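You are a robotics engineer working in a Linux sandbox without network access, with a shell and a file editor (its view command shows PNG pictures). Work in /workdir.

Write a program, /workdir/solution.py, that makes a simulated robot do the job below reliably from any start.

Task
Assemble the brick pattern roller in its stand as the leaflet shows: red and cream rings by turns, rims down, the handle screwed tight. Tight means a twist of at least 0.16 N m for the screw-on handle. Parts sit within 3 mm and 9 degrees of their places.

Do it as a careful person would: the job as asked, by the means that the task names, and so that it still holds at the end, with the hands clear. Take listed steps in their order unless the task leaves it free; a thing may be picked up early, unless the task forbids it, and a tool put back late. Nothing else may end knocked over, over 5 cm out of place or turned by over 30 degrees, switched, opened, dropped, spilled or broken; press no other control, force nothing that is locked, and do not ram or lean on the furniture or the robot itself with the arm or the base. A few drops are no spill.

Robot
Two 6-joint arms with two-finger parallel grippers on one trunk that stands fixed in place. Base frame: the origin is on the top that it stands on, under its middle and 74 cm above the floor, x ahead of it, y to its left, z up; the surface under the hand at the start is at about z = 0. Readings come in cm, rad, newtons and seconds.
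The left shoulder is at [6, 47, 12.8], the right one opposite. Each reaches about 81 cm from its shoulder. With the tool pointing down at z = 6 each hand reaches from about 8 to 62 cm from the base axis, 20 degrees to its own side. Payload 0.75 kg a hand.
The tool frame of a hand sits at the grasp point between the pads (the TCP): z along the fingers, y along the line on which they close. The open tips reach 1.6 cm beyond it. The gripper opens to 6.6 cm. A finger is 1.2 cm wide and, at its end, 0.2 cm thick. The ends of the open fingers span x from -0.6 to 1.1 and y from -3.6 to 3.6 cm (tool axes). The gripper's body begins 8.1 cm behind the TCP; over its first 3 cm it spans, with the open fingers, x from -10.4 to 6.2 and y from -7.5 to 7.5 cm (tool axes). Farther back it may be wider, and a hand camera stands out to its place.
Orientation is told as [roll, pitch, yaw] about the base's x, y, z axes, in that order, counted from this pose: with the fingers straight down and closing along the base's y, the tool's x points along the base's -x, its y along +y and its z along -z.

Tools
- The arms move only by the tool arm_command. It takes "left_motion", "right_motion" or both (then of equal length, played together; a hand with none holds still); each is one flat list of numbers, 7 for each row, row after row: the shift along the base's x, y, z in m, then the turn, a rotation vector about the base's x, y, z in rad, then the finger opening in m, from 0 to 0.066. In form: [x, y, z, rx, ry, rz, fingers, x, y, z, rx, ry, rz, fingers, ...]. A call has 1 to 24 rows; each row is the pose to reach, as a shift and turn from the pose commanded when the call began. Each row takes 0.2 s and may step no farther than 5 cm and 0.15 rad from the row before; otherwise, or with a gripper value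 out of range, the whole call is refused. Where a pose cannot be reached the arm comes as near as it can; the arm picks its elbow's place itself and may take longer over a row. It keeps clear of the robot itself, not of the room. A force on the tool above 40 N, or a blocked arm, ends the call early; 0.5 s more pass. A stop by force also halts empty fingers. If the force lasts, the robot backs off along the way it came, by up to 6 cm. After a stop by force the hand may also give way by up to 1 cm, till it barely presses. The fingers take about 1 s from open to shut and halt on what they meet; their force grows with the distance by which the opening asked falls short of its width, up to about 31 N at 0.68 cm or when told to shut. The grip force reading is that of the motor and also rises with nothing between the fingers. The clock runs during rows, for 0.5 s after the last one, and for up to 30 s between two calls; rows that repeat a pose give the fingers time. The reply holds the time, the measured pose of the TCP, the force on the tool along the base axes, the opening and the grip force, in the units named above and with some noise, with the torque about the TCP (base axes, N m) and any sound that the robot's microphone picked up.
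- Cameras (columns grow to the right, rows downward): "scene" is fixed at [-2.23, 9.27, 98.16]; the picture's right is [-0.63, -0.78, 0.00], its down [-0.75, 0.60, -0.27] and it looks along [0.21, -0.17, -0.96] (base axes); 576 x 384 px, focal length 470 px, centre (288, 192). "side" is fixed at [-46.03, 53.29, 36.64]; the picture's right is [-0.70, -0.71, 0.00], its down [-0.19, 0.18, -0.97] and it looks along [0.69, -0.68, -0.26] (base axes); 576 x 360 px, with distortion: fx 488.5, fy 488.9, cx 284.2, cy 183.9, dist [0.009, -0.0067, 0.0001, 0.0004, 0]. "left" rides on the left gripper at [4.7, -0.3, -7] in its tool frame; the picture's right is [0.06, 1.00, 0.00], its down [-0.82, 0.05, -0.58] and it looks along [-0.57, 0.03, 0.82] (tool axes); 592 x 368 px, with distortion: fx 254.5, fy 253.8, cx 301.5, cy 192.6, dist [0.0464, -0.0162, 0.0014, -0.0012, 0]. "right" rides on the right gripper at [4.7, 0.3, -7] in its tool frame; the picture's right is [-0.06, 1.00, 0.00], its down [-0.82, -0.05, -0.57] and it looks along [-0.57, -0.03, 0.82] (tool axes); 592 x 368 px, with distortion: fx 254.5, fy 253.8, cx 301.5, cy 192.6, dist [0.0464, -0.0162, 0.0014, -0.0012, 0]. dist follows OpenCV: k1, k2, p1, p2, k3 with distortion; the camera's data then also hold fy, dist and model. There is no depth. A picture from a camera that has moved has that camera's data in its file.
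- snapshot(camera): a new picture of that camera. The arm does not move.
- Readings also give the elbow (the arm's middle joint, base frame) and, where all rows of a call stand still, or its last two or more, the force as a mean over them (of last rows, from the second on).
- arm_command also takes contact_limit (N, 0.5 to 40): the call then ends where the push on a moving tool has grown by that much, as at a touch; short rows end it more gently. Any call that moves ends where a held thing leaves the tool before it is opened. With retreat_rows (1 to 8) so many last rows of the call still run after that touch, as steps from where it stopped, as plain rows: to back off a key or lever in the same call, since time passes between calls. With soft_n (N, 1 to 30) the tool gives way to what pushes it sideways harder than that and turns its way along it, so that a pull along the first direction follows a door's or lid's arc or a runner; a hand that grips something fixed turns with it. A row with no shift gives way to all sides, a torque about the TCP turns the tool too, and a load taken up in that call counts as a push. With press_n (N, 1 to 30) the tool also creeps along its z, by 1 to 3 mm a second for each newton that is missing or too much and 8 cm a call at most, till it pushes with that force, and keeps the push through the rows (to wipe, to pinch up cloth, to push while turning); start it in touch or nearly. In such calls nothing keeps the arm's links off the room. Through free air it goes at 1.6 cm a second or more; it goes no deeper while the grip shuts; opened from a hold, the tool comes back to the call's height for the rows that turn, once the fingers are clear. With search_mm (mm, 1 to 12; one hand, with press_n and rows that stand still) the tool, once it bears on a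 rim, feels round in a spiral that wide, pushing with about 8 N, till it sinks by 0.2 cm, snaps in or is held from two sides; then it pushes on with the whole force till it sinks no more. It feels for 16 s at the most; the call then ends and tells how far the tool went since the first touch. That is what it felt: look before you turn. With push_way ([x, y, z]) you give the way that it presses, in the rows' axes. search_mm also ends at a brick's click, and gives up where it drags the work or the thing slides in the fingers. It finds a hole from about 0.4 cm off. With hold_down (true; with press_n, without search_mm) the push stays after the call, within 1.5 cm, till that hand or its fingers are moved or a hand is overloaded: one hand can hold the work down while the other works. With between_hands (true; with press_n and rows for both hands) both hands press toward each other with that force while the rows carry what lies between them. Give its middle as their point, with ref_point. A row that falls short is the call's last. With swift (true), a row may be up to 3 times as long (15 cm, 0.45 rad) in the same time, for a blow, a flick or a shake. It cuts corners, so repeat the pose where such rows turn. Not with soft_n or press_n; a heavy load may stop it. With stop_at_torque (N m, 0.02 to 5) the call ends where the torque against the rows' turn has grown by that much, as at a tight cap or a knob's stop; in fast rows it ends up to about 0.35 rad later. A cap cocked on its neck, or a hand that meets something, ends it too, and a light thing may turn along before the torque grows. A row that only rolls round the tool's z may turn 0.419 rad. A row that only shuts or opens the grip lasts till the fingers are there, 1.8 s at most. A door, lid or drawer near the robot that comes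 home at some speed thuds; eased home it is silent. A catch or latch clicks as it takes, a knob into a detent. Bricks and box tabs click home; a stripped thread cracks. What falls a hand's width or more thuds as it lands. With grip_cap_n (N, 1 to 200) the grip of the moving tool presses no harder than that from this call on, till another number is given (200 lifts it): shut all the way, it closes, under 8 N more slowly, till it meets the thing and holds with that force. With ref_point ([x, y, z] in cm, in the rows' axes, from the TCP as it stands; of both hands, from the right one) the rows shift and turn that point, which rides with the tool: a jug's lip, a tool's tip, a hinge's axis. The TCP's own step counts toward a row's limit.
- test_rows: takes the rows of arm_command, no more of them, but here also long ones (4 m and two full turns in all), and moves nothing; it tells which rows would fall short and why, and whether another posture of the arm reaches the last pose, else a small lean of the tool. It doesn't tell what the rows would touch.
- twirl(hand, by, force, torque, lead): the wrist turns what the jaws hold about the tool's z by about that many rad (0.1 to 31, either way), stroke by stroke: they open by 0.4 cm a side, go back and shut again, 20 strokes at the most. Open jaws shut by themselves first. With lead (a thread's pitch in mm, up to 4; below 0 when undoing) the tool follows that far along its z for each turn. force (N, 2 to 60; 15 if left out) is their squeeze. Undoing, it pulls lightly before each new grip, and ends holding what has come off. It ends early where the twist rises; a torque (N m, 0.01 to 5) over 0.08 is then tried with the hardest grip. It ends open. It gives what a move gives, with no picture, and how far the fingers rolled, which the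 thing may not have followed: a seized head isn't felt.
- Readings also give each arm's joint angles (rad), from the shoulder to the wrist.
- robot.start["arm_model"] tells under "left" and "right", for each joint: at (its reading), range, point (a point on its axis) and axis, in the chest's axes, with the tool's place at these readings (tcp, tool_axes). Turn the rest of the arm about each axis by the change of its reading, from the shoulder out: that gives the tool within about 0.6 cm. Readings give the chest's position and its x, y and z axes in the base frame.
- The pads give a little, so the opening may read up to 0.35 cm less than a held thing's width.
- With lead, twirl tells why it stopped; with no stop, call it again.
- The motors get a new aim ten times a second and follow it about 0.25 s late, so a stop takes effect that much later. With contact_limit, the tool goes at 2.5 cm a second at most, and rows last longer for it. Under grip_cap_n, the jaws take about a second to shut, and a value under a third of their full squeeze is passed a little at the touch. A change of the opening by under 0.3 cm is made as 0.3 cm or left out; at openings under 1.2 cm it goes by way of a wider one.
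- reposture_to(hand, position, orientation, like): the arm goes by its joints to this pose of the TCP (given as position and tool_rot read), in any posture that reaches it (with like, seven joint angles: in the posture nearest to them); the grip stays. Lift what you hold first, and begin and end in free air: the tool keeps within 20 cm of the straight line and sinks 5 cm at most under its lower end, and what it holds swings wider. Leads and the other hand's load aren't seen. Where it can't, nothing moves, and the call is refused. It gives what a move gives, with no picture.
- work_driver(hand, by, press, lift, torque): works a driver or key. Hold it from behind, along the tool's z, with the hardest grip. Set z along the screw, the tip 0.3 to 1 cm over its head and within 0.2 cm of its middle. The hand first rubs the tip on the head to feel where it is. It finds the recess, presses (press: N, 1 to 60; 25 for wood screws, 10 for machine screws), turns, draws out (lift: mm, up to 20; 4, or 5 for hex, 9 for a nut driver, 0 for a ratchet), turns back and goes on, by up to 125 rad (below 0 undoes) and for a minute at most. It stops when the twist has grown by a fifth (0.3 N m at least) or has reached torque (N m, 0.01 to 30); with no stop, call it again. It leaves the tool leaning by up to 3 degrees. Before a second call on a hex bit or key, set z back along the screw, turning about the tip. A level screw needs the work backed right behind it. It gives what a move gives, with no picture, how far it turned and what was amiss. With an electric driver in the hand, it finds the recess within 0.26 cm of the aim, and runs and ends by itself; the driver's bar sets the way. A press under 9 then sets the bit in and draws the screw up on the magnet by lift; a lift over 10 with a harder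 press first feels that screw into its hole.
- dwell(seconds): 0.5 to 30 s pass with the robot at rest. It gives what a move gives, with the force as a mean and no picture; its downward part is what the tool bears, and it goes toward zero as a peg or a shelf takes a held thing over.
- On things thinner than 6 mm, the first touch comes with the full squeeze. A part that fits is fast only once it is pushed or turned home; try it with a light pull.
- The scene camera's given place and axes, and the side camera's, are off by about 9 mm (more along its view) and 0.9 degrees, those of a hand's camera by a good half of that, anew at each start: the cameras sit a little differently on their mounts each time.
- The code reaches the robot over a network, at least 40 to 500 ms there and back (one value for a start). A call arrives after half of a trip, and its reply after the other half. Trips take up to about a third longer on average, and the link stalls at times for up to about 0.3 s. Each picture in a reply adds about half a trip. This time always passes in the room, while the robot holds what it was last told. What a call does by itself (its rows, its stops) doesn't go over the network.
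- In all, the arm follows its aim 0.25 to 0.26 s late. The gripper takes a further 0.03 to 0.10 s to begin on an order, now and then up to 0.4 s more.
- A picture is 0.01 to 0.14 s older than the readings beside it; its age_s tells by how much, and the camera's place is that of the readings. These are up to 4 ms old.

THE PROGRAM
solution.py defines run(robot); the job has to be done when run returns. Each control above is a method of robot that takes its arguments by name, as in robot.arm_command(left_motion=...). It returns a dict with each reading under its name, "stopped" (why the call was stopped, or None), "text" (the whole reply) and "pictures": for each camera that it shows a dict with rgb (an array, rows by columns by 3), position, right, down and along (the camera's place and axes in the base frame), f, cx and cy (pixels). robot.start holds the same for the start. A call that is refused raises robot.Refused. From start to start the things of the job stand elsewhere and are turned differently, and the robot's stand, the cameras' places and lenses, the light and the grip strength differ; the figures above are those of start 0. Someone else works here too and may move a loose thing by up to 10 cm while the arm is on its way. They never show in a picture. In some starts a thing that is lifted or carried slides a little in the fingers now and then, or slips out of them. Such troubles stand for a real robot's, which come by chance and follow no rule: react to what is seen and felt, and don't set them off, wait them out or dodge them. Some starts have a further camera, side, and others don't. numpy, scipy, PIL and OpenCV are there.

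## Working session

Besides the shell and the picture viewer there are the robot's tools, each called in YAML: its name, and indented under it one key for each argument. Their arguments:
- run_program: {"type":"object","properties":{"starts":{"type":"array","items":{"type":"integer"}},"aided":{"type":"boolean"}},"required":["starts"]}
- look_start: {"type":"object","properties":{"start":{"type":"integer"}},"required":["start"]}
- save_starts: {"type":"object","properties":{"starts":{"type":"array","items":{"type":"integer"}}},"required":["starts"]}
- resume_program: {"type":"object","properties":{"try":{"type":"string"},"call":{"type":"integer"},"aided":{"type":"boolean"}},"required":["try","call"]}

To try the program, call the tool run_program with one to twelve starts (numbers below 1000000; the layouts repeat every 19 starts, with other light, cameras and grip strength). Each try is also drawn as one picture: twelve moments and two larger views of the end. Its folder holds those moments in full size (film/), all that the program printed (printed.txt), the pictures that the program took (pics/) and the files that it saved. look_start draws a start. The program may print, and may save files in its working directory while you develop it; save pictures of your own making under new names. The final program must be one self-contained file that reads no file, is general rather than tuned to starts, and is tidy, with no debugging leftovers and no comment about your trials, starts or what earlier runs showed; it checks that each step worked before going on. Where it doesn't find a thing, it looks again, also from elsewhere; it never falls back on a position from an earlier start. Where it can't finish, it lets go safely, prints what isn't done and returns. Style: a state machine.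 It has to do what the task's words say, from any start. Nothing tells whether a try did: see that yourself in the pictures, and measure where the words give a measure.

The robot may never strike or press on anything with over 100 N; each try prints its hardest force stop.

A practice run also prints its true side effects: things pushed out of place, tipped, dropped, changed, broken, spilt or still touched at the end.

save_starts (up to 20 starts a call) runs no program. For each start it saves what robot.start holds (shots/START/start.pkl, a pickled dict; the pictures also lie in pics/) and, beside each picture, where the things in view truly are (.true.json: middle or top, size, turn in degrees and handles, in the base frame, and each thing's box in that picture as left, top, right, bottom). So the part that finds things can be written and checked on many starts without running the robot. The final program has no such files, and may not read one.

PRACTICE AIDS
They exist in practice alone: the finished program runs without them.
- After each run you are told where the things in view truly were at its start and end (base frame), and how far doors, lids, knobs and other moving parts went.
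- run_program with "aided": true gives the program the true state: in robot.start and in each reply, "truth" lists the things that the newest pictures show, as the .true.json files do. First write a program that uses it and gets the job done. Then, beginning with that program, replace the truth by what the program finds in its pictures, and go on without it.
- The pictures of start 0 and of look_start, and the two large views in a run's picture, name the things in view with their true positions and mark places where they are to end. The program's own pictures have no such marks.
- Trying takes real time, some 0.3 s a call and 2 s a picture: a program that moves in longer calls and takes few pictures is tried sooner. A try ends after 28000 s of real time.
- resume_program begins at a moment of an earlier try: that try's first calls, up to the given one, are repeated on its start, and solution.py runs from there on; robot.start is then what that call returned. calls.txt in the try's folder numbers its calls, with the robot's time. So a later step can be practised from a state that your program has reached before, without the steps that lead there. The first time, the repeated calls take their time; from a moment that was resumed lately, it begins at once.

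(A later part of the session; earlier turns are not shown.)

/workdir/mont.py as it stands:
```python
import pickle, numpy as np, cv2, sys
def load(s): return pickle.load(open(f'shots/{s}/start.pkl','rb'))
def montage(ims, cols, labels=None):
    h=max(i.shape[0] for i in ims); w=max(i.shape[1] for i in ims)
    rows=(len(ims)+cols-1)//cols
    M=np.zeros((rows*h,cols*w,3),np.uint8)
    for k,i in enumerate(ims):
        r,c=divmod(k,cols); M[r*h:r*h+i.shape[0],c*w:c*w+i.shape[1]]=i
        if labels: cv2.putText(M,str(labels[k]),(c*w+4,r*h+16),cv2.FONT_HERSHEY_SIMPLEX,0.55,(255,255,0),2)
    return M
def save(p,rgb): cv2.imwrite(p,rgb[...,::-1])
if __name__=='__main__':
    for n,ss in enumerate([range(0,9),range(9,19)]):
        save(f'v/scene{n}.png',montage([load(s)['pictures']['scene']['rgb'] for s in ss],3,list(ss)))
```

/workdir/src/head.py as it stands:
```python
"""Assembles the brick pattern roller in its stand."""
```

```bash
cd /workdir; cat src/world.py src/survey.py src/planner.py
```

```text
from arm import *

MAST = Shape([(ROUND, [(0, 0), (5.5, 0), (5.5, 60), (0, 60)])], 5)
SHOULDER_BASE = Shape([(ROUND, [(0, 0), (11.5, 0), (11.5, 2), (8, 2), (8, 17), (0, 17)])], 5)
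WALL_BEHIND_LEAFLET = 20.0


class Thing:
    def __init__(self, kind, pose):
        self.kind, self.pose, self.shape = kind, pose, kind.shape


def peaks(poses, scores, count, distance):
    """The best few poses that lie a distance apart from each other."""
    scores, found = scores.copy(), []
    while len(found) < count and len(scores) and scores.max() > 0.1:
        found.append(poses[scores.argmax()])
        scores[apart(poses, found[-1]) < distance] = 0
    return found


def places(region, step, heights, yaws):
    """Upright poses all over a region (x from, x to, y from, y to)."""
    return upright(*combinations(np.arange(*region[:2], step), np.arange(*region[2:], step), heights, yaws))


class World:
    """What is known of the things on the table, and how much room they leave for the arms."""

    def __init__(self, arms):
        self.arms, self.things = arms, []

    def all(self, *kinds):
        return [thing for thing in self.things if thing.kind in kinds]

    def one(self, kind):
        return next(iter(self.all(kind)), None)

    def screens(self, but):
        """The shapes and poses of the other things near one, which may hide it."""
        return [(t.shape, t.pose) for t in self.things
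                if t is not but and t.kind is not BOARD and apart(t.pose, but.pose) < 14 + t.kind.radius]

    def ground(self, points):
        """Height of the flat surface (table, board or the stand's plate) under points."""
        height = np.zeros(points.shape[:-1])
        for thing in self.all(BOARD, STAND):
            top = thing.shape.solids[0][3] + 0.02
            local = carry(inv(thing.pose), points.reshape(-1, 3)) * (1, 1, 0) + (0, 0, top / 2)
            height[(thing.shape.distance(local) < 0).reshape(height.shape)] = top
        return height

    def distance(self, points, ignore=()):
        """How far points are from the table, the wall, the robot's fixed parts and the things."""
        flat = points.reshape(-1, 3)
        result = flat[:, 2].copy()
        solids = [(t.shape, t.pose) for t in self.things if t not in ignore] + [(MAST, np.eye(4))]
        solids += [(SHOULDER_BASE, frame(arm.chain.shoulder * (1, 1, 0))) for arm in self.arms]
        for shape, pose in solids:
            local = carry(inv(pose), flat)
            near = np.all((local > shape.low - 7) & (local < shape.high + 7), axis=1)
            result[near] = np.minimum(result[near], shape.distance(local[near]))
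        for leaflet in self.all(LEAFLET):
            depth = carry(LEAFLET_ON_TABLE @ inv(leaflet.pose), flat)[:, 0]
            result = np.minimum(result, WALL_BEHIND_LEAFLET - depth)
        return result.reshape(points.shape[:-1])

    def gaps(self, arm, postures, opening, ignore=(), other=None, floor=0.0):
        """The room round each of an arm's spheres. other: postures of the other arm, if not its present one."""
        middles, radii = arm.spheres(postures, opening)
        room = np.minimum(self.distance(middles, ignore + (arm.load,)), middles[..., 2] - floor)
        elbow = arm.chain.links(postures)[0]
        for share in (0.3, 0.55):
            upper = arm.chain.shoulder + share * (elbow - arm.chain.shoulder)
            room[..., :-3] = np.minimum(room, norm(middles - upper[..., None, :]) - 6)[..., :-3]
        mate = self.mate(arm)
        for posture in [mate.posture] if other is None else other:
            for middle, radius in zip(*mate.spheres(posture, OPEN)):
                if radius > 0.5:
                    room = np.minimum(room, norm(middles - middle) - radius - 1.5)
        return room - radii

    def mate(self, arm):
        return self.arms[1 - self.arms.index(arm)]

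    def rate(self, arm, poses, opening, **surroundings):
        """For tool poses: both postures that reach each, and what speaks against them (inf: won't do)."""
        postures, reach = arm.chain.solve(poses)
        slack, bend = arm.chain.slack(postures - arm.offsets), np.abs(postures[..., 4])
        able = (slack > 0) & (reach > 0.7) & (bend > 0.2)
        cost = np.where(able, ramp(slack, 0.15, 0) + 2 * ramp(reach, 3, 0.7) + 2 * ramp(bend, 0.6, 0.2)
                        + 0.3 * np.abs(postures[..., 3]) + 0.1 * np.abs(postures[..., 5]), np.inf)
        if able.any():
            gaps = self.gaps(arm, postures[able], opening, **surroundings)
            cost[able] += np.where(gaps.min(-1) > 0, (ramp(gaps, 1.5, 0) ** 2).sum(-1), np.inf)
        return postures, cost

    def viewpoint(self, arm, target, wish, **surroundings):
        """A posture in which the arm's camera looks at a point, near to a wish for the hand's lean sideways,
        lean forward, roll (rad) and distance (cm). None if there is none."""
        change = np.array(combinations((-0.5, -0.25, 0, 0.25, 0.5), (-0.4, -0.2, 0, 0.2, 0.4, 0.6),
                                       (-1.0, -0.5, 0, 0.5, 1.0), (-3, 0, 4, 8, 14)))
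        side, lean, roll, distance = change + np.array(wish)[:, None]
        heading = np.arctan2(*(target - arm.chain.shoulder)[1::-1])
        axes = about_z(heading) @ about(0, side) @ about_y(-lean) @ about_z(roll) @ DOWNWARD
        sight = arm.mount[:3, 3] + distance[:, None] * (arm.mount[:3, :3] @ unit((0, -0.22, 1)))
        postures, cost = self.rate(arm, frame(target - (axes @ sight[..., None])[..., 0], axes), OPEN, **surroundings)
        cost = cost[0] + ((change.T / (0.25, 0.25, 0.5, 5)) ** 2).sum(1)
        return postures[0, cost.argmin()] if np.isfinite(cost.min()) else None

    def travel(self, arm, goal, floor=0.0):
        """Take the arm, with what it holds, to a posture by the lowest way that is clear."""
        start, best = arm.posture, None
        for height in (0, 8, 12, 16, 20, 25, 30, 36):
            ends = []
            for end in (start, goal):
                tool = arm.chain.tool(end)
                ends.append([end] + (arm.line(raised(tool, height - tool[2, 3]), end) if height > tool[2, 3] + 1 else []))
            over = np.linspace(ends[0][-1], ends[1][-1], 30)
            path = np.vstack([ends[0], over, ends[1][::-1]])
            room = self.room(arm, path, floor)
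            margin = (room - np.minimum(2.5, np.minimum(room[0], room[-1]) - 0.2)).min()
            margin = min(margin, 10 * (arm.chain.slack(path - arm.offsets).min() + 0.02), 0)
            if best is None or margin > best[0] + 0.05:
                best = margin, ends, over, room.min()
            if margin == 0:
                break
        margin, (up, down), over, least = best
        log('travel', arm.side, 'height', height, 'margin %.2f least %.2f' % (margin, least), goal)  # DEV
        if margin < 0 and least < -0.3:
            return False
        if np.abs(over[:, 4]).min() > 0.18:
            return arm.follow(up[1:] + down[::-1])
        return arm.follow(up[1:]) and arm.swing(down[-1]) and arm.follow(down[-2::-1] if down[1:] else [])

    def room(self, arm, postures, floor):
        """The room round each sphere of an arm and of its load."""
        room = self.gaps(arm, postures, arm.width, floor=floor)
        if arm.load is None:
            return room
        kind = arm.load.kind
        core = np.outer(np.linspace(0, kind.height, 8), UP)
        return np.hstack([room, self.distance(carry(arm.chain.tool(postures) @ arm.hold, core), (arm.load,)) - kind.radius])
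from world import *

WORK_AREA = (2, 56, -46, 46)
PARKED = np.array([0.25, -0.75, 2.0, 0.0, 1.5, 0.25])
LOOKING_FLOOR = 16.5
FLAT = (1.0, 1.0, 0.3, 0.02, 0.02, 0.15)


class Calibration:
    """Finds the arms' joint offsets and camera mounts from pictures of the fingers, the boards and the stand."""

    def __init__(self, world):
        self.arms, self.marks, self.sightings = world.arms, world.all(BOARD, STAND), []
        self.mounts, self.places = [arm.mount for arm in self.arms], np.array([t.pose for t in self.marks])
        arm_spread = [0.03, 0.015, 0.015, 0.07, 0.04, 0.07, 0.5, 0.5, 0.7, 0.012, 0.012, 0.012]
        self.spread = np.array(2 * arm_spread + len(self.marks) * [3, 3, 0.08, 0.002, 0.002, 0.1])
        self.values = np.zeros(len(self.spread))

    def run(self, views):
        """Calibrate from views (arm, joint readings, picture), whose pictures get their true poses. False if
        they show too little."""
        for arm in self.arms:
            if not self.find_fingers(arm, [picture for owner, _, picture in views if owner is arm]):
                return False
        self.solve()
        for view in views:
            self.sight(*view, roughly=True)
            self.solve()
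        for _ in range(2):
            del self.sightings[len(self.arms):]
            seen = [self.sight(*view) for view in views]
            self.solve()
        for arm, reading, picture in views:
            picture.pose = arm.chain.tool(reading + arm.offsets) @ arm.mount
        log('calibration', seen, np.round(self.errors, 1), self.values)  # DEV
        return all(sum(count for count, view in zip(seen, views) if view[0] is arm) >= 6 for arm in self.arms)

    def note(self, arm, reading, mark, seen, information, play):
        """Keep the pose of a mark (-1: the fingers) as the camera saw it; play is the camera's own (cm, rad)."""
        to_mark = adjoint(inv(seen))
        scatter = np.linalg.inv(information) + to_mark @ np.diag(np.repeat(play, 3) ** 2) @ to_mark.T
        self.sightings.append((self.arms.index(arm), reading, mark, seen, np.linalg.cholesky(np.linalg.inv(scatter)).T))

    def find_fingers(self, arm, pictures):
        """The fingers are what stays dark in all of a camera's pictures."""
        if len(pictures) < 4:
            return False
        light = np.median([picture.tone.mean(2) for picture in pictures], 0)
        grey = 255 * ramp(light / np.median(light[:len(light) // 3]), 0.55, 0.85)
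        silhouette, fingers = Picture(dict(pictures[0].data, rgb=np.dstack(3 * [grey]))), Fingers(arm.width)
        for picture in pictures + [silhouette]:
            picture.pose = arm.mount
        found = []
        for _ in range(4):
            guess = fingers.pattern.polish([silhouette], np.eye(4), (0.6, 0.6, 0.9, 0.003, 0.003, 0.003),
                                           (0.5, 0.4, 0.3, 0.2, 0.15, 0.12), 600)[0]
            found.append(fit([silhouette], fingers, guess, (0.3, 0.3, 0.3, 0.02, 0.02, 0.02)))
        tool, support, information = fit(pictures, fingers, max(found, key=lambda item: item[1])[0],
                                         (0.5, 0.5, 0.5, 0.05, 0.05, 0.05), reaches=(3, 2, 2))
        log('fingers', arm.side, [round(f[1], 2) for f in found], round(support, 2), tool[:3, 3])  # DEV
        self.note(arm, arm.reading, -1, inv(arm.mount) @ tool, information, (0.01, 0.002))
        for picture in pictures:
            for hull in fingers.hulls():
                picture.block(carry(tool, hull), 3)
        return support > 0.55

    def sight(self, arm, reading, picture, roughly=False):
        """Note the marks that a picture shows, and tell how many they are."""
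        picture.pose, before = arm.chain.tool(reading + arm.offsets) @ arm.mount, len(self.sightings)
        spread = np.repeat((0.4, 0.012), 3)
        if roughly:
            align(picture, self.marks, (1.2, 1.2, 1.0, 0.05, 0.05, 0.06))
        for index, mark in enumerate(self.marks):
            pose, support, information = fit([picture], mark.shape, mark.pose, spread, reaches=(8, 6, 4, 3, 2, 2))
            if support > 0.45:
                self.note(arm, reading, index, inv(picture.pose) @ pose, information - np.diag(0.98 / spread ** 2), (0.1, 0.003))
        return len(self.sightings) - before

    def solve(self):
        sides, readings, marks, seen, weights = (np.array(column) for column in zip(*self.sightings))

        def misfits(values):
            tools, mounts = np.zeros_like(seen), np.zeros_like(seen)
            for k, arm in enumerate(self.arms):
                own = values[12 * k:12 * k + 12]
                tools[sides == k] = arm.chain.tool(readings[sides == k] + own[:6])
                mounts[sides == k] = nudge(self.mounts[k], own[6:])
            poses = np.where((marks < 0)[:, None, None], tools, nudge(self.places, values[24:].reshape(-1, 6))[marks])
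            errors = (weights @ step_between(seen, inv(tools @ mounts) @ poses)[..., None])[..., 0]
            size = (errors ** 2).sum(1, keepdims=True) / 16 + 1e-9
            return np.r_[(errors * np.sqrt(np.log1p(size) / size)).ravel(), values / self.spread]

        result = least_squares(misfits, self.values, x_scale=self.spread, ftol=1e-4, max_nfev=30)
        self.values = result.x
        self.errors = norm(result.fun[:-len(self.values)].reshape(-1, 6))  # DEV
        for k, arm in enumerate(self.arms):
            arm.offsets, arm.mount = self.values[12 * k:12 * k + 6], nudge(self.mounts[k], self.values[12 * k + 6:12 * k + 12])
        for mark, pose in zip(self.marks, nudge(self.places, self.values[24:].reshape(-1, 6))):
            mark.pose = pose


def align(picture, marks, spread):
    """Correct a picture's pose so that the marks lie where it shows them."""
    pattern = Pattern(*[mark.kind.pattern.placed(inv(picture.pose) @ mark.pose) for mark in marks])
    tries = [pattern.polish([picture], picture.pose, spread, (2.5, 2, 1.5, 1.1, 0.8, 0.6, 0.4, 0.3), 500) for _ in range(2)]
    moved = max(tries, key=lambda found: found[1])[0]
    picture.pose = picture.pose @ inv(moved) @ picture.pose


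def nearest(pictures, thing, count=4):
    """The few pictures that show a thing best; none in which it is far off or mostly hidden."""
    points = carry(thing.pose, thing.shape.points[::5])
    shown = [p.free[p.index(p.project(carry(inv(p.pose), points)))].mean() / apart(p.pose, thing.pose) for p in pictures]
    return [pictures[k] for k in np.argsort(shown)[::-1][:count] if shown[k] > 0.018]


class Survey:
    """Finds the things in pictures."""

    def __init__(self, world):
        self.world = world

    def search(self, pictures, kind, poses, gap, count, spread, others=()):
        """The likeliest poses of a kind among many, refined, as (merit, pose), best first."""
        found = []
        for pose in peaks(poses, kind.pattern.score(pictures, poses, gap), count, max(2.5, 0.5 * kind.radius)):
            pose, score = kind.pattern.polish(pictures, pose, spread, gap * np.array([1, 0.7, 0.5, 0.4]), 150)
            found.append((score, pose))
        return sorted(found, key=lambda item: -item[0])

    def furniture(self, pictures):
        """Find both boards and the stand, and the leaflet. False if one is missing."""
        things = []
        for kind, count, step, yaws in ((BOARD, 2, 2.0, np.arange(18) * 0.175), (STAND, 1, 1.5, np.arange(6) * 0.262)):
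            found = []
            for score, pose in self.search(pictures, kind, places(WORK_AREA, step, [0], yaws), 0.8 * step, 5,
                                           (1, 1, 0, 0, 0, 0.1)):
                pose, support, _ = fit(pictures, kind.shape, pose, (1, 1, 0.01, 0.001, 0.001, 0.1))
                found.append((score + support, pose))
            log(kind.name, [(round(m, 2), p[:2, 3]) for m, p in found])  # DEV
            for merit, pose in sorted(found, key=lambda item: -item[0]):
                if count and merit > 0.6 and all(apart(pose, t.pose) > 15 for t in things):
                    things.append(Thing(kind, pose))
                    count -= 1
            if count:
                return False
        self.world.things = things
        return self.leaflet(pictures)

    def leaflet(self, pictures):
        beyond = max(t.pose[0, 3] for t in self.world.all(BOARD)) + 8
        poses = places((beyond, beyond + 30, -35, 35), 1.0, [0], np.arange(-5, 6) * 0.05) @ LEAFLET_ON_TABLE
        found = []
        for score, pose in self.search(pictures, LEAFLET, poses, 1.1, 4, (0.7, 0.5, 0.3, 0.01, 0.02, 0.01)):
            pose, support, _ = fit(pictures, LEAFLET.shape, pose, (1, 0.5, 0.5, 0.02, 0.03, 0.02))
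            found.append((score + support + LEAFLET.pattern.score(pictures, pose[None], 3.0)[0], pose))
        log('leaflet', [(round(m, 2), p[:3, 3]) for m, p in found])  # DEV
        if found:
            self.world.things = [t for t in self.world.things if t.kind is not LEAFLET]
            self.world.things.append(Thing(LEAFLET, max(found, key=lambda item: item[0])[1]))
        return bool(found)

    def holder(self, pictures):
        """Find the block that is fixed on one of the boards."""
        poses = [board.pose @ upright(0, 0, 0, turn) @ HOLDER_ON_BOARD for board in self.world.all(BOARD) for turn in (0, np.pi)]
        fits = [fit(pictures, HOLDER.shape, pose, (0.2, 0.2, 0.1, 0.005, 0.005, 0.02)) for pose in poses]
        log('holder', [round(f[1], 2) for f in fits])  # DEV
        self.world.things = [t for t in self.world.things if t.kind is not HOLDER]
        self.world.things.append(Thing(HOLDER, max(fits, key=lambda found: found[1])[0]))

    def resting(self, kind):
        """The poses in which a loose part may be at rest, one array for each way of resting."""
        spots = places(WORK_AREA, 0.8, [0], [0])
        spots[:, 2, 3] = self.world.ground(spots[:, :3, 3])
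        if kind in WASHERS:
            return [spots]
        lying = [(1.6, QUARTER + 0.09, heading) for heading in np.arange(32) * np.pi / 16]
        leaning = [(2.5, tilt, heading) for tilt in (0.55, 0.7, 0.85, 1.0) for heading in np.arange(-3, 4) * 0.15]
        return [spots] + [np.vstack([spots @ frame((0, 0, z), about_z(heading) @ about_y(tilt)) @ frame((0, 0, -2.5))
                                     for z, tilt, heading in way]) for way in (lying, leaning)[:1 + (kind is AXLE)]]

    def refine(self, pictures, thing, spread, tries=8):
        """Fit a part, whatever its turn about its axis. Gives how well the pictures bear it out (0 to 2)."""
        others = self.world.screens(thing)
        pose = best_fit(pictures, thing.shape, thing.pose, np.r_[spread, 0.3], others, tries)[0]
        turned = [fit(pictures, thing.shape, pose @ upright(0, 0, 0, turn), (0.1, 0.1, 0.1, 0.02, 0.02, 0.2), others, (3, 2, 2))
                  for turn in np.arange(-3, 3) * QUARTER / 6]
        pose = max(turned, key=lambda found: found[1])[0]
        turn = upright(0, 0, 0, yaw_of(inv(thing.pose) @ pose))
        thing.pose, support, _ = fit(pictures, thing.shape, thing.pose @ turn, np.r_[np.full(3, max(spread[:3])), spread[3:], 0.5],
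                                     others, (3, 2, 2), pose)
        thing.support = support  # DEV
        return 1.5 * support + 0.5 * thing.kind.pattern.score(pictures, thing.pose[None], 0.35, others)[0]

    def candidates(self, pictures, kind, count):
        """Likely parts of a kind, each with its merit."""
        poses = [holder.pose @ frame(HOLDER_FLOOR * UP) for holder in self.world.all(HOLDER) if kind is AXLE]
        for way in self.resting(kind):
            inner = carry(way, [(1.5, 0, kind.height) if kind in WASHERS else (0, 0, 3.0)])[:, 0]
            suits, seen = np.sum([(p.free[at] * p.colours[at + (int(kind.pattern.rows[0, 8]),)], p.free[at])
                                  for p in pictures for at in [p.index(p.project(carry(inv(p.pose), inner)))]], 0)
            way = way[suits > 0.35 * seen]
            way = way[self.world.distance(carry(way, [(0, 0, kind.height / 2 + 0.3)]), tuple(self.world.all(BOARD)))[:, 0] > 0]
            poses += [pose for _, pose in self.search(pictures, kind, way, 0.7, count + 3, (0.4, 0.4, 0.4, 0.08, 0.08, 0))]
        things = [Thing(kind, pose) for pose in poses]
        spread, tries = ((0.3, 0.3, 0.3, 0.12, 0.12), 6) if kind in WASHERS else ((0.5, 0.5, 1.0, 0.12, 0.12), 14)
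        return [(self.refine(best, thing, spread, tries), thing) for thing in things for best in [nearest(pictures, thing)] if best]

    def parts(self, pictures, kinds):
        """Add to the world the parts of the listed kinds that the pictures show. False if one is missing."""
        found = sum((self.candidates(pictures, kind, kinds.count(kind)) for kind in dict.fromkeys(kinds)), [])
        missing, taken = list(kinds), []
        for merit, thing in sorted(found, key=lambda item: -item[0] - 0.2 * (item[1].kind is AXLE)):
            core = carry(thing.pose, np.outer(np.linspace(0.2, 0.8, 5) * thing.kind.height, UP))
            ok = 0  # DEV
            if thing.kind in missing and merit > 0.85 and all(t.shape.distance(carry(inv(t.pose), core)).min() > 0.3 for t in taken):
                missing.remove(thing.kind)
                taken.append(thing)
                ok = 1  # DEV
            if merit > 0.8: log('  part', '*' * ok, thing.kind.name, '%.2f %.2f' % (merit, thing.support), np.round(thing.pose[:3, 3], 1), round(np.degrees(tilt_of(thing.pose))))  # DEV
        self.world.things += taken
        return not missing
from survey import *

APPROACH = 6.0
LIFT = 4.5


class Holds:
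    """The ways to hold a kind of part: its poses in the tool's frame, and what speaks against each.

    The hand comes from above, turned about the part's axis and leaning about the line on which the fingers
    close (camera side down); it meets the axis at a height on the part, depth cm behind the fingertips.
    """

    def __init__(self, width, turns, leans, heights, depth, best_lean, on_ground=False):
        turn, lean, height = combinations(np.arange(turns) * 2 * np.pi / turns, np.radians(leans), heights)
        self.width, self.opening = width, min(OPEN, width + 2.4)
        self.costs = np.abs(lean - np.radians(best_lean)) * 3 + 0.3 * np.abs(height - heights[0])
        if on_ground:
            height = height + 0.49 * np.abs(np.sin(lean)) + depth * np.cos(lean)
        self.poses = frame(TIP - depth * UP) @ inv(frame(np.outer(height, UP), about_z(turn) @ about_y(-lean) @ DOWNWARD))


HOLDS = {kind: Holds(2 * kind.radius, 24, np.arange(-20, 51, 10), [0.15], 0.35, 20, on_ground=True) for kind in WASHERS}
HOLDS[AXLE] = Holds(1.4, 4, np.arange(-90, 91, 5), [8.0, 9.5, 11.0], 0.8, 20)
HOLDS[HANDLE] = Holds(2.0, 4, np.arange(-40, 61, 5), [3.6], 1.3, 10)


class Planner:
    """Chooses hands, holds and postures."""

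    def __init__(self, world):
        self.world = world

    def along(self, arm, tools, opening, ignore=()):
        """For tool poses [station, way]: the postures [wrist bend, station, way] and the cost [wrist bend, way]
        of going through each way's stations."""
        postures, costs = self.world.rate(arm, tools, opening, ignore=ignore, other=[PARKED])
        jumps = np.abs(np.diff(postures, axis=1)).max((1, 3), initial=0)
        return postures, np.where(jumps < 1.5, costs.mean(1) + costs.max(1), np.inf)

    def taking(self, arm, thing, holds):
        """Postures and costs for coming up to a part, taking it and lifting it."""
        tools = thing.pose @ inv(holds)
        return self.along(arm, np.array([tools @ frame(-APPROACH * UP), tools, raised(tools, LIFT)]), HOLDS[thing.kind].opening)

    def putting(self, arm, thing, holds, routes):
        """Postures [wrist bend, station, route, hold] and costs for taking a part along routes [station, route]."""
        tools = routes[:, :, None] @ inv(holds)
        postures, costs = self.along(arm, tools.reshape(len(routes), -1, 4, 4), HOLDS[thing.kind].opening, (thing,))
        return postures.reshape(2, *tools.shape[:3], 6), costs.reshape(2, *tools.shape[1:3])

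    def transfer(self, thing, routes, arms):
        """The best way to take a part so that it can go along one of the routes: (cost, arm, hold, first posture)."""
        holds, plans = HOLDS[thing.kind], [(np.inf, None, None, None)]
        for arm in arms:
            postures, taking = self.taking(arm, thing, holds.poses)
            able = np.flatnonzero(np.isfinite(taking.min(0)))
            if len(able):
                putting = self.putting(arm, thing, holds.poses[able], routes)[1].min(1)
                costs = holds.costs[able] + taking[:, able] + np.minimum(putting, putting[::-1] + 1.5)
                bend, best = np.unravel_index(costs.argmin(), costs.shape)
                plans.append((costs.min(), arm, holds.poses[able[best]], postures[bend, 0, able[best]]))
        return min(plans, key=lambda plan: plan[0])
```

```bash
cd /workdir; cat src/job.py devtail.py build.py; cat resume.txt
```

```text
from planner import *

STEPS = [AXLE, DISC] + 3 * [RED_RING, CREAM_RING] + [DISC, HANDLE]

# Where a hand looks on its tour: the share of the way from its board to the stand, cm farther ahead,
# and the hand's lean sideways, lean forward, roll and distance.
TOUR = [(0.2, 0, (0, 0, 0, 30)), (0.2, 0, (0.35, -0.2, 0.9, 27)), (-0.4, 16, (0, 0, 0, 30)), (0.0, 14, (0, -0.1, 0, 30)),
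        (0.7, 14, (0, 0, 0, 30)), (0.5, 0, (-0.35, 0.1, -0.9, 29)), (0.9, 0, (0, 0.4, 0, 30)), (0.9, 0, (0.3, 0, -0.7, 27)),
        (0.6, 0, (-0.3, -0.2, 0.6, 27))]


class Job:
    def __init__(self, robot):
        self.link = Link(robot)
        self.arms = [Arm(self.link, "left"), Arm(self.link, "right")]
        self.world = World(self.arms)
        self.survey, self.planner = Survey(self.world), Planner(self.world)
        self.done, self.roller, self.part, self.arm = 0, None, None, None

    def run(self, state="get_bearings"):
        while state:
            checkpoint(self, state)  # DEV
            state = getattr(self, state)()

    def park(self, arm):
        return np.abs(arm.posture - PARKED).max() < 0.15 or self.world.travel(arm, PARKED)

    def tour(self, arm, **options):
        board, views = min(self.world.all(BOARD), key=lambda t: norm(t.pose[:3, 3] - arm.chain.shoulder)), []
        for share, ahead, wish in TOUR:
            target = (1 - share) * board.pose[:3, 3] + share * self.world.one(STAND).pose[:3, 3] + (ahead, 0, 0)
            posture = self.world.viewpoint(arm, target, wish, floor=LOOKING_FLOOR)
            if posture is not None and self.world.travel(arm, posture, LOOKING_FLOOR):
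                views.append((arm, arm.reading, arm.picture(**options)))
        self.world.travel(arm, PARKED, LOOKING_FLOOR)
        return views

    def get_bearings(self):
        for arm in self.arms:
            arm.follow(arm.line(raised(arm.tool, 4))) and arm.swing(PARKED)
            arm.find_waist_limit()
        scene = self.link.picture("scene")
        if not self.survey.furniture([scene]):
            return None
        views = [view for arm in self.arms for view in self.tour(arm, hide_fingers=False)]
        dump('survey', dict(start=self.link.robot.start))  # DEV
        if not Calibration(self.world).run(views):
            return None
        align(scene, self.world.all(BOARD, STAND), (1, 1, 1, 0.015, 0.015, 0.015))
        self.scene_pose = scene.pose
        return self.take_stock([picture for _, _, picture in views], scene)

    def take_stock(self, pictures, scene):
        self.survey.leaflet(pictures + [scene])
        self.survey.holder(pictures)
        if self.roller:
            self.roller.pose = self.world.one(STAND).pose @ frame(SOCKET_FLOOR * UP)
            self.world.things.append(self.roller)
        found = self.survey.parts(pictures, STEPS[self.done:])
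        compare(self)  # DEV
        return "choose" if found else None

    def look_round(self):
        for arm in self.arms:
            self.park(arm)
        scene = self.link.picture("scene")
        scene.pose = self.scene_pose
        pictures = [picture for arm in self.arms for _, _, picture in self.tour(arm)]
        if not self.survey.furniture([scene]):
            return None
        for thing in self.world.all(BOARD, STAND):
            thing.pose = best_fit(nearest(pictures, thing), thing.shape, thing.pose, np.array((0.4, 0.4, 0.1, 0.002, 0.002, 0.02)), tries=4)[0]
        return self.take_stock(pictures, scene)

    def seat(self):
        """The pose in which the next part is to sit, and how high above it the part is clear of the work."""
        if self.roller is None:
            return self.world.one(STAND).pose @ frame(SOCKET_FLOOR * UP), SOCKET_TOP - SOCKET_FLOOR
        height = COLLAR_TOP + sum(kind.height for kind in STEPS[1:self.done])
        return self.roller.pose @ frame(height * UP), AXLE.height - height

    def routes(self, kind):
        seat, clear = self.seat()
        turns = np.arange(24) * np.pi / 12 if kind is HANDLE else np.arange(4) * QUARTER
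        stations = [(clear + 3, 0), (0, 0)] + [(0, -0.8), (0, -1.6)] * (kind is HANDLE)
        return np.array([seat @ upright(0, 0, height, turns + turn) for height, turn in stations])

    def choose(self):
        if self.done == len(STEPS):
            return None
        kind = STEPS[self.done]
        plans = [(self.planner.transfer(part, self.routes(kind), self.arms), part)
                 for part in self.world.all(kind) if part is not self.roller]
        (cost, arm, hold, posture), self.part = min(plans, key=lambda plan: plan[0][0])
        log('plan', kind.name, cost, arm and arm.side, self.part.pose[:3, 3], posture)  # DEV
        if arm is None:
            return None
        self.arm, arm.hold, arm.opening = arm, hold, HOLDS[kind].opening
        return "pick" if self.park(self.world.mate(arm)) and self.world.travel(arm, posture) else None

    def pick(self):
        arm, part, pictures = self.arm, self.part, []
        for back in (2.5, 0):
            before = part.pose
            pictures.append(arm.picture())
            merit = self.survey.refine(pictures, part, np.array((0.3, 0.3, 0.3, 0.04, 0.04)))
            log('look', part.kind.name, '%.2f %.2f' % (merit, part.support), step_between(before, part.pose))  # DEV
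            show('pick', pictures[-1], (part.shape, part.pose, self.world.screens(part))); compare(self, [part])  # DEV
            if merit < 0.9:
                return "look_round"
            if abs(step_between(before, part.pose)[5]) > 0.25:
                return "choose"
            (arm.settle if back else arm.slide)(part.pose @ inv(arm.hold) @ frame(-back * UP))
        log('at grasp', step_between(part.pose @ inv(arm.hold), arm.tool))  # DEV
        arm.grip(0)
        log('gripped', arm.width, self.link.readings[arm.side + '_finger_force'])  # DEV
        if abs(arm.width + 0.1 - HOLDS[part.kind].width) > 0.4:
            return None
        arm.load, arm.hold = part, inv(arm.tool) @ part.pose
        arm.slide(raised(arm.tool, LIFT))
        return "carry" if self.look_at_load() else None

    def look_at_load(self):
        """Take a picture and see in it how the part lies in the fingers. None if it doesn't show the part."""
        arm, part = self.arm, self.part
        picture, before = arm.picture(), arm.hold
        part.pose, support, _ = best_fit([picture], part.shape, arm.tool @ arm.hold, np.array((0.2, 0.2, 0.2, 0.05, 0.05, 0.05)), tries=8)
        arm.hold = inv(arm.tool) @ part.pose
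        log('in hand %.2f' % support, step_between(before, arm.hold), 'width', arm.width)  # DEV
        return picture if support > 0.3 else None

    def carry(self):
        arm, watcher = self.arm, self.world.mate(self.arm)
        routes = self.routes(self.part.kind)
        postures, costs = self.planner.putting(arm, self.part, arm.hold[None], routes)
        costs[int(arm.posture[4] > 0)] += 1.5
        bend, route, _ = np.unravel_index(costs.argmin(), costs.shape)
        log('route', costs.min())  # DEV
        if not np.isfinite(costs.min()):
            return None
        seat, clear = self.seat()
        self.turn = yaw_of(inv(seat) @ routes[1, route])
        if not self.world.travel(arm, postures[bend, 0, route, 0]):
            return None
        posture = self.world.viewpoint(watcher, raised(seat, clear - 1)[:3, 3], (0, 0.5, 0, 24), floor=7, other=postures[bend, :, route, 0])
        return "insert" if posture is not None and self.world.travel(watcher, posture) else None

    def sight(self, picture):
        """The step from the mouth of the work to the held part as one picture shows it, and its information."""
        stand, part, (seat, clear) = self.world.one(STAND), self.part, self.seat()
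        work, loose = self.roller or stand, np.array((0.4, 0.4, 0.4, 0.02, 0.02, 0.03))
        whole = stand.shape.joined(self.roller.shape, SOCKET_FLOOR) if self.roller else stand.shape
        pose, support, information = best_fit([picture], whole, stand.pose, loose, [(part.shape, part.pose)])
        shown = [(stand.shape, pose, [(part.shape, part.pose)] + [(work.shape, work.pose)] * (work is not stand))]  # DEV
        if self.roller:
            pose, _, information = fit([picture], work.shape, pose @ frame(SOCKET_FLOOR * UP), (0.1, 0.1, 0.1, 0.015, 0.015, 0.03),
                                       [(stand.shape, pose), (part.shape, part.pose)])
            shown.append((work.shape, pose, [(part.shape, part.pose)]))  # DEV
        held, borne, own = best_fit([picture], part.shape, pose @ inv(work.pose) @ part.pose, loose, [(work.shape, pose)], 6)
        mouth = pose @ inv(work.pose) @ seat @ upright(0, 0, clear, self.turn)
        to_mouth, ray = adjoint(inv(mouth) @ pose), np.r_[(inv(mouth) @ picture.pose)[:3, 3], 0, 0, 0]
        scatter = (np.linalg.inv(own) + to_mouth @ np.linalg.inv(information) @ to_mouth.T + np.outer(ray, ray) * 0.02 ** 2
                   + np.diag(np.repeat((0.03, 0.006), 3) ** 2))
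        log('  sight %.2f %.2f' % (support, borne), step_between(mouth, held), np.sqrt(np.diag(scatter)), 'moved', step_between(work.pose, pose))  # DEV
        show('sight', picture, *shown, (part.shape, held, [(work.shape, pose)]))  # DEV
        return step_between(mouth, held), np.linalg.inv(scatter) * (min(support, borne) > 0.3)

    def sight_work(self):
        """Place the work anew by how both hands' cameras show it beside the held part. False if they don't."""
        own = self.look_at_load()
        if own is None:
            return False
        other = self.world.mate(self.arm).picture()
        for hull in Fingers(self.arm.width).hulls():
            other.block(carry(self.arm.tool, hull), 3)
        sights = [self.sight(picture) for picture in (own, other)]
        if not any(information.any() for _, information in sights):
            return False
        step = np.linalg.solve(sum(information for _, information in sights), sum(information @ step for step, information in sights))
        seat, clear = self.seat()
        shift = self.part.pose @ inv(nudge(seat @ upright(0, 0, clear, self.turn), step))
        for thing in self.world.all(STAND) + [self.roller] * bool(self.roller):
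            thing.pose = shift @ thing.pose
        log('fused', step); compare(self, [self.part, self.roller or self.world.one(STAND)])  # DEV
        return True

    def tool_at(self, height):
        return self.seat()[0] @ upright(0, 0, height, self.turn) @ inv(self.arm.hold)

    def offset(self):
        """Where the held part is from its seat, in the seat's axes."""
        return step_between(self.seat()[0] @ upright(0, 0, 0, self.turn), self.arm.tool @ self.arm.hold)

    def insert(self):
        arm, clear, push = self.arm, self.seat()[1], 0.0
        for gap in (1.2, 0.8):
            if not self.sight_work():
                return None
            arm.settle(self.tool_at(clear + gap), 0.1)
        if self.part.kind is HANDLE: return "screw"
        for height in np.r_[clear - np.array([0.3, 0.8, 1.4]), np.arange(clear - 2.5, 0.5, -1.5), 0].clip(0):
            arm.slide(self.tool_at(height - push), free=False)
            push = np.clip(push + 0.7 * (self.offset()[2] - height), -0.4, 0.4)
            log('  lower %.1f' % height, self.offset(), self.link.readings[arm.side + '_wrist_force'])  # DEV
            if self.offset()[2] > height + 0.6:
                self.sight_work()  # DEV
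                return None
        return "release"

    def release(self):
        arm, part = self.arm, self.part
        arm.grip(HOLDS[part.kind].opening)
        arm.load, part.pose = None, self.seat()[0]
        arm.slide(arm.tool @ frame(-4 * UP))
        picture = self.world.mate(arm).picture()  # DEV
        if self.roller is None:
            self.roller = part
        else:
            self.roller.shape = self.roller.shape.joined(part.shape, (inv(self.roller.pose) @ part.pose)[2, 3])
            self.world.things.remove(part)
        self.done += 1
        show('done', picture, (self.roller.shape, self.roller.pose)); compare(self, [part])  # DEV
        return "choose"

    def screw(self):
        return None


def run(robot):
    Job(robot).run()

# ---------------------------------------------------------------- development tail
import pickle as _pk, time as _time, traceback as _tb, os as _os, io as _io
np.set_printoptions(precision=3, suppress=True, linewidth=220, legacy='1.25')
_log = open('log.txt', 'w'); _job = [None]; _t0 = _time.time(); _n = [0]; _calls = [0]
def log(*a):
    j = _job[0]
    print('%.0f' % (j.link.readings['t'] if j else 0), *[str(x).replace('array', '').replace('\n', '') for x in a], file=_log, flush=True)
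def dump(name, obj): _pk.dump(obj, open(name + '.pkl', 'wb'))
def compare(job, things=None):
    for t in things or job.world.things:
        key = {'red ring': 'red pattern', 'cream ring': 'cream pattern', 'axle': 'roller axle'}.get(t.kind.name, t.kind.name)
        c = carry(t.pose, [(0, 0, t.kind.height / 2)])[0]
        m = [x for x in job.link.shot.get('truth') or [] if key in x['name']] + ([] if things else [x for x in job.link.robot.start.get('truth') or [] if key in x['name']])
        if m:
            x = min(m, key=lambda x: norm(x['centre'] - c))
            log('  truth', t.kind.name, np.round(x['centre'], 2), 'err', np.round(c - x['centre'], 2), 'yaw %.1f err %.1f' % (x['yaw'], np.degrees(wrap(yaw_of(t.pose) - np.radians(x['yaw']), QUARTER))), 'tilt %.1f/%s' % (np.degrees(tilt_of(t.pose)), x['tilt']))
def show(tag, picture, *items):
    im = cv2.resize(((picture.rgb / 255) ** 0.75 * 255).astype(np.uint8), None, fx=2, fy=2, interpolation=cv2.INTER_CUBIC)
    for shape, pose, *others in items:
        picture.drawn = np.zeros((0, 2)); edge_terms(picture, shape, pose, 2, others[0] if others else ())
        for u, v in picture.drawn: cv2.circle(im, (int(2 * u + 1), int(2 * v + 1)), 1, (0, 255, 255), -1)
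    if tag == 'sight': dump('s%03d' % (_n[0] + 1), dict(rgb=picture.rgb, pose=picture.pose, free=np.packbits(picture.free), f=picture.focal[0], fy=picture.focal[1], cx=picture.centre[0], cy=picture.centre[1], dist=picture.distortion, PIC=1, items=[(i[0].pieces, i[1]) for i in items]))
    _n[0] += 1; cv2.imwrite('o%03d_%s.jpg' % (_n[0], tag.replace(' ', '_')), im[..., ::-1]); log('  pic', _n[0], tag)
_G = globals()
class _P(_pk.Pickler):
    def persistent_id(self, o):
        if isinstance(o, Link): return 'LINK'
        if isinstance(o, Kind) or (isinstance(o, type) and _G.get(o.__name__) is o and o.__module__ == Job.__module__):
            return next(k for k, v in _G.items() if v is o)
class _U(_pk.Unpickler):
    def persistent_load(self, k): return self.link if k == 'LINK' else _G[k]
def checkpoint(job, state):
    log('STATE', state, 'call', _calls[0], 'done', job.done)
    with open('ck%03d.pkl' % _calls[0], 'wb') as f: _P(f).dump((job, state, _calls[0], {k: v for k, v in job.link.readings.items() if k != 'pictures'}))
class _Counted:
    def __init__(s, robot): s._r = robot
    def __getattr__(s, k):
        v = getattr(s._r, k)
        if k in ('start', 'Refused'): return v
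        def f(**a):
            _calls[0] += 1
            return v(**a)
        return f
_init = Job.__init__
def _init2(self, robot):
    _job[0] = None; _init(self, robot); _job[0] = self
Job.__init__ = _init2
_run = run
def run(robot):
    robot = _Counted(robot)
    try:
        if robot.start.get('t', 9) > 1:
            path, *rest = open('/workdir/resume.txt').read().split()
            u = _U(open('/workdir/runs/' + path, 'rb')); u.link = Link(robot)
            job, state, _calls[0], u.link.readings = u.load(); _job[0] = job
            if _os.path.exists('/workdir/patch.py'): exec(open('/workdir/patch.py').read(), _G, dict(job=job, robot=robot))
            if rest != ['none']: job.run(rest[0] if rest else state)
        else: _run(robot)
    except Exception: print('CRASH', _tb.format_exc()[-500:]); log(_tb.format_exc().replace('\n', ' | '))
    finally: log('real time %.0f cpu %.0f' % (_time.time() - _t0, _time.process_time()))
_call = Link.call
def _call2(self, control, **k):
    r = _call(self, control, **k)
    extra = [l for l in self.readings['text'].split('\n') if l.strip() and not l.startswith(('t:', 'left_', 'right_', 'chest', 'left joints allow', 'right joints allow'))]
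    if extra: log('  TEXT', control, ' / '.join(extra)[:600])
    return r
Link.call = _call2
_raw = []; _send = Arm.send
def _send2(self, aims, **k):
    q0, a0 = self.reading, self.aim; r = _send(self, aims, **k)
    _raw.append((self.side, a0, q0, np.array(aims), self.reading, self.load is not None, r, self.link.readings[self.side + '_wrist_force'], self.link.readings[self.side + '_moment'])); dump('raw', _raw)
    return r
Arm.send = _send2
import sys,re
mods=['geom','shapes','vision','kinds','kinematics','arm','world','survey','planner','job']
final='final' in sys.argv
parts=[open('/workdir/src/head.py').read().strip()]
for m in mods:
    lines=[l for l in open(f'/workdir/src/{m}.py').read().split('\n') if not re.match(r'from (%s) import'%'|'.join(mods),l)]
    if final: lines=[l for l in lines if not l.rstrip().endswith('# DEV')]
    parts.append('\n'.join(lines).strip())
s=parts[0]+'\n'+'\n\n\n'.join(parts[1:])+'\n'
s=re.sub(r'\n{4,}','\n\n\n',s)
if not final: s+=open('/workdir/devtail.py').read()
open('/workdir/solution.py','w').write(s)
compile(s,'solution.py','exec'); print(s.count('\n'),'lines')
015_start0/ck054.pkl
```

```bash
cd /workdir; ls runs | tail -5; tail -25 runs/022_start0/log.txt; tail -3 runs/022_start0/calls.txt | cut -c1-300; cat m.py ed.py
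```

```text
018_start0
019_start0
020_start0
021_start0
022_start0
644   settle 0 [-0.018 -0.048  0.629 -0.018 -0.008  0.   ]
646     miss right [-3.  5.  0.  3.  2. -2.] lead [ -3. -30.   2.  -3.  -5.   1.]
646   settle 1 [ 0.102  0.012  0.199 -0.005 -0.005  0.002]
647     miss right [ 2. -4.  7. -4. -3.  3.] lead [ -1. -33.   1.  -5.  -6.   2.]
647   settle 2 [-0.055  0.083  0.044 -0.001  0.004  0.002]
649     miss right [-1.  1.  0. -4. -3. -4.] lead [ -3. -30.  -4.  -2.  -3.  -0.]
649   settle end [ 0.133 -0.035  0.037  0.001  0.005 -0.002]
649 in hand 0.61 [0.01  0.005 0.023 0.007 0.002 0.027] width 2.08
649   sight 0.70 0.68 [ 0.333 -0.007  1.374  0.009  0.023  0.036] [0.128 0.033 0.217 0.008 0.01  0.026] moved [ 0.301  0.147  0.327  0.003 -0.014  0.019]
649   pic 68 sight
649   sight 0.70 0.65 [0.103 0.211 1.335 0.014 0.001 0.037] [0.088 0.444 0.336 0.02  0.019 0.037] moved [-0.058  0.015  0.366  0.    -0.003  0.058]
649   pic 69 sight
649 fused [ 0.174 -0.017  1.141  0.01   0.018  0.037]
649   truth handle [17.5 -2.2 20.1] err [-0.46  0.05 -0.2 ] yaw -88.0 err -0.2 tilt 0.9/3
649   truth axle [17.3 -2.1  9.1] err [-0.25  0.05 -0.4 ] yaw 1.0 err -1.3 tilt 1.2/0
653     miss right [-4. -0. -0.  2. -1. -4.] lead [  1. -31.  -4.   1.  -1.   3.]
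653   settle 0 [ 0.112  0.01  -0.041  0.002 -0.002 -0.001]
655     miss right [-3. -2.  3. -2. -3. -0.] lead [ -2. -30.  -4.  -1.  -1.   2.]
655   settle 1 [ 0.135  0.048 -0.035  0.002  0.002  0.003]
656     miss right [ 1. -0. -2.  0.  1.  5.] lead [ -0. -29.  -6.   0.   1.   2.]
656   settle 2 [-0.083 -0.024 -0.062  0.001 -0.     0.003]
658     miss right [-1.  3. -0.  0. -1. -2.] lead [ -1. -29.  -4.   0.  -0.  -1.]
658   settle end [ 0.046 -0.031  0.117 -0.002 -0.001 -0.001]
658 STATE screw call 371 done 9
658 real time 365 cpu 71
369 654.7 s arm_command
370 656.5 s arm_command
371 658.3 s arm_command
"""montage of a run's overlay pictures: m.py run n n n... [-c cols] [-s scale]"""
import sys,glob,cv2,numpy as np
from mont import montage
a=sys.argv[1:]; cols=2; sc=0.6
if '-c' in a: i=a.index('-c'); cols=int(a[i+1]); del a[i:i+2]
if '-s' in a: i=a.index('-s'); sc=float(a[i+1]); del a[i:i+2]
run=glob.glob('runs/'+a[0]+'*')[0]
fs=[glob.glob(f'{run}/o{int(n):03d}_*.jpg')[0] for n in a[1:]]
cv2.imwrite('v/m.png',montage([cv2.resize(cv2.imread(f),None,fx=sc,fy=sc,interpolation=cv2.INTER_AREA) for f in fs],cols,[f.split('/')[-1][:-4] for f in fs]))
def sub(path,a,b,count=1):
    path='/workdir/'+path
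    s=open(path).read(); assert a in s,(path,a); open(path,'w').write(s.replace(a,b,count))
def between(path,a,b,new):
    """replace from the start of a up to (not including) b; b=None: to the end"""
    path='/workdir/'+path
    s=open(path).read(); i=s.index(a); j=s.index(b,i) if b else len(s); open(path,'w').write(s[:i]+new+s[j:])
```

```bash
cd /workdir; python m.py 022_start0 68 69 70 71 2>&1 | tail -2; ls runs/022_start0 | grep '^o0[67]'; cat off.py
```

```text
        ~~~~~~~~~~~~~~~~~~~~~~~~~~~~~~~~~~~~~~~^^^
IndexError: list index out of range
o060_sight.jpg
o061_sight.jpg
o062_sight.jpg
o063_done.jpg
o064_pick.jpg
o065_pick.jpg
o066_sight.jpg
o067_sight.jpg
o068_sight.jpg
o069_sight.jpg
"""offline helpers"""
import sys, pickle, numpy as np, cv2
sys.path.insert(0,'/workdir/src')
from planner import *
from mont import *
np.set_printoptions(precision=3, suppress=True, linewidth=200, legacy='1.25')
def pic(d):
    p=Picture(dict(rgb=d['rgb'],f=d['f'],fy=d['fy'],cx=d['cx'],cy=d['cy'],dist=d['dist'],position=d['pose'][:3,3],along=d['pose'][:3,2],right=d['pose'][:3,0]))
    p.free=np.unpackbits(d['free'])[:p.free.size].reshape(p.free.shape); return p
def fat(o):
    if isinstance(o,dict) and o.get('PIC'): return pic(o)
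    if isinstance(o,dict): return {k:fat(v) for k,v in o.items()}
    if isinstance(o,list): return [fat(v) for v in o]
    return o
def get(path): return fat(pickle.load(open(path,'rb')))
KINDS={k.name:k for k in (RED_RING,CREAM_RING,DISC,STAND,AXLE,HANDLE,BOARD,HOLDER,LEAFLET)}
def overlay(p,items,centre=None,half=70,zoom=4,gamma=0.7,dots=True):
    im=((p.rgb/255)**gamma*255).astype(np.uint8)
    if centre is None: x0=y0=0; w,h=p.size
    else:
        c=p.project(carry(inv(p.pose),[centre]))[0]; x0,y0=int(c[0]-half),int(c[1]-half); w=h=2*half
    M=np.array([[zoom,0,-x0*zoom+(zoom-1)/2],[0,zoom,-y0*zoom+(zoom-1)/2]],float)
    im=cv2.warpAffine(im,M,(int(w*zoom),int(h*zoom)),flags=cv2.INTER_CUBIC)
    for shape,pose,*o in items if dots else []:
        p.drawn=np.zeros((0,2)); edge_terms(p,shape,pose,2,o[0] if o else ())
        for u,v in p.drawn@M[:,:2].T+M[:,2]: cv2.circle(im,(int(round(u)),int(round(v))),1,(0,255,255),-1)
    return im
import glob,json
def truth_things(run):
    T={}
    st=get_start(run)
    for x in st['truth']: T.setdefault(x['name'],[]).append(x)
    return T
def get_start(run): return pickle.load(open(f'runs/{run}/survey.pkl','rb'))['start']
def true_camera(p,marks,reaches=(12,10,8,6,4,3,2,2)):
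    for reach in reaches:
        T=[]
        for sh,b in marks:
            e=edge_terms(p,sh,b,reach,()); e[:,:6]=e[:,:6]@adjoint(inv(b)@p.pose); T.append(e)
        T=np.vstack(T); step=np.zeros(6)
        for _ in range(4):
            w=T[:,7]*T[:,8]/(1+(3*(T[:,6]-T[:,:6]@step)/reach)**2)
            I=T[:,:6].T@(T[:,:6]*w[:,None])+np.diag([1,1,1,1e3,1e3,1e3]); step=np.linalg.solve(I,T[:,:6].T@(w*T[:,6]))
        p.pose=nudge(p.pose,-step)
    return (T[:,7]*T[:,8]*np.exp(-.5*((T[:,6]-T[:,:6]@step)/.8)**2)).sum()/T[:,8].sum(), I
from PIL import Image
class FakeRobot:
    def __init__(s,start): s.start=start
def offline(run):
    """arms, world, views rebuilt from a run's pictures"""
    st=get_start(run); link=Link(FakeRobot(st)); arms=[Arm(link,'left'),Arm(link,'right')]
    for a in arms: a.chain.limits[0,1]=1.33
    def rd(f):
        j=json.load(open(f)); j['rgb']=np.array(Image.open(f[:-4]+'png'))[...,:3]; return Picture(j)
    views=[]
    for a in arms:
        for f in sorted(glob.glob(f'runs/{run}/pics/*_{a.side}.json'))[1:]:
            p=rd(f); views.append((a,a.chain.posture(p.pose@inv(a.mount),np.array([1,0,1.6,0,1.5,0])),p))
    scene=rd(sorted(glob.glob(f'runs/{run}/pics/*_scene.json'))[1]); scene.near=120
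    return arms,World(arms),views,scene
import geom,survey,world,arm,vision
def plog(*a): print(*[str(x).replace('array','').replace('\n','') for x in a])
def verbose():
    for m in list(sys.modules.values()):
        if getattr(m,'__file__','') and '/workdir/src' in (m.__file__ or ''): m.log=plog
def errors(run,things):
    T=sum(truth_things(run).values(),[])
    for t in things:
        key = {'red ring': 'red pattern', 'cream ring': 'cream pattern', 'axle': 'roller axle'}.get(t.kind.name, t.kind.name)
        c = carry(t.pose, [(0, 0, t.kind.height / 2)])[0]
        m=[x for x in T if key in x['name']]
        if m:
            x=min(m,key=lambda x:norm(x['centre']-c)); e=c-x['centre']
            if 'axle parts' in x['name']: e[2]+=1.5
            yield t.kind.name,e,np.degrees(wrap(yaw_of(t.pose) - np.radians(x['yaw']), QUARTER)),np.degrees(tilt_of(t.pose))-x['tilt']
def calibrated(run):
    arms,W,views,scene=offline(run); A,T,P=pickle.load(open(f'v/cal_{run}.pkl','rb'))
    for a,(o,m) in zip(arms,A): a.offsets,a.mount=o,m
    W.things=[Thing(KINDS[n],p) for n,p in T]
    for (_,_,p),(pose,free) in zip(views,P): p.pose,p.free=pose,free
    return arms,W,[v[2] for v in views],scene
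RUNS='014_start206 014_start198 014_start201 014_start191 014_start194 014_start197 014_start203 013_start120 013_start3'.split()
STEPS = [AXLE, DISC] + 3 * [RED_RING, CREAM_RING] + [DISC, HANDLE]
def true_pose(x,kind):
    tilt,yaw=np.radians(x['tilt']),np.radians(x['yaw'])
    if kind is AXLE and x['tilt']>80: R=about_z(yaw+QUARTER)@about_y(tilt)
    elif kind is AXLE and x['tilt']>20: R=about_z(wrap(yaw,QUARTER))@about_y(tilt)
    else: R=about_z(yaw)
    return frame(np.array(x['centre'])-R[:,2]*kind.height/2,R)
def true_world(s):
    st=load(s); link=Link(FakeRobot(st)); arms=[Arm(link,'left'),Arm(link,'right')]
    for a in arms: a.chain.limits[0,1]=1.33
    W=World(arms); T={}
    for ss in (s,133+s if s<6 else 114+s):
      for f in sorted(glob.glob(f'shots/{ss}/pics/*.true.json')):
        for x in json.load(open(f))['things']:
            if not any(n==x['name'] and norm(np.array(c)-x['centre'])<1 for n,c in T): T[(x['name'],tuple(x['centre']))]=x
    K={'red pattern ring':RED_RING,'cream pattern ring':CREAM_RING,'end disc':DISC,'roller axle':AXLE,'screw-on handle':HANDLE,'roller stand':STAND}
    for x in T.values():
        n=x['name']; yaw=np.radians(x['yaw'])
        if n in K: W.things.append(Thing(K[n],true_pose(x,K[n])))
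        elif 'board' in n:
            b=upright(*x['centre'][:2],0,yaw+QUARTER); W.things.append(Thing(BOARD,b))
            if 'axle' in n: W.things.append(Thing(HOLDER,b@HOLDER_ON_BOARD))
        elif 'leaflet' in n: W.things.append(Thing(LEAFLET,upright(x['centre'][0]-1.8-7.6,x['centre'][1],0,yaw+QUARTER)@LEAFLET_ON_TABLE))
    return arms,W
def lean_of(hold): return round(np.degrees(np.arctan2(-hold[0,2],-hold[2,2])))
```

```bash
cd /workdir; python m.py 022_start0 64 65 68 69 -s 0.7
```

```text
(no output)
```

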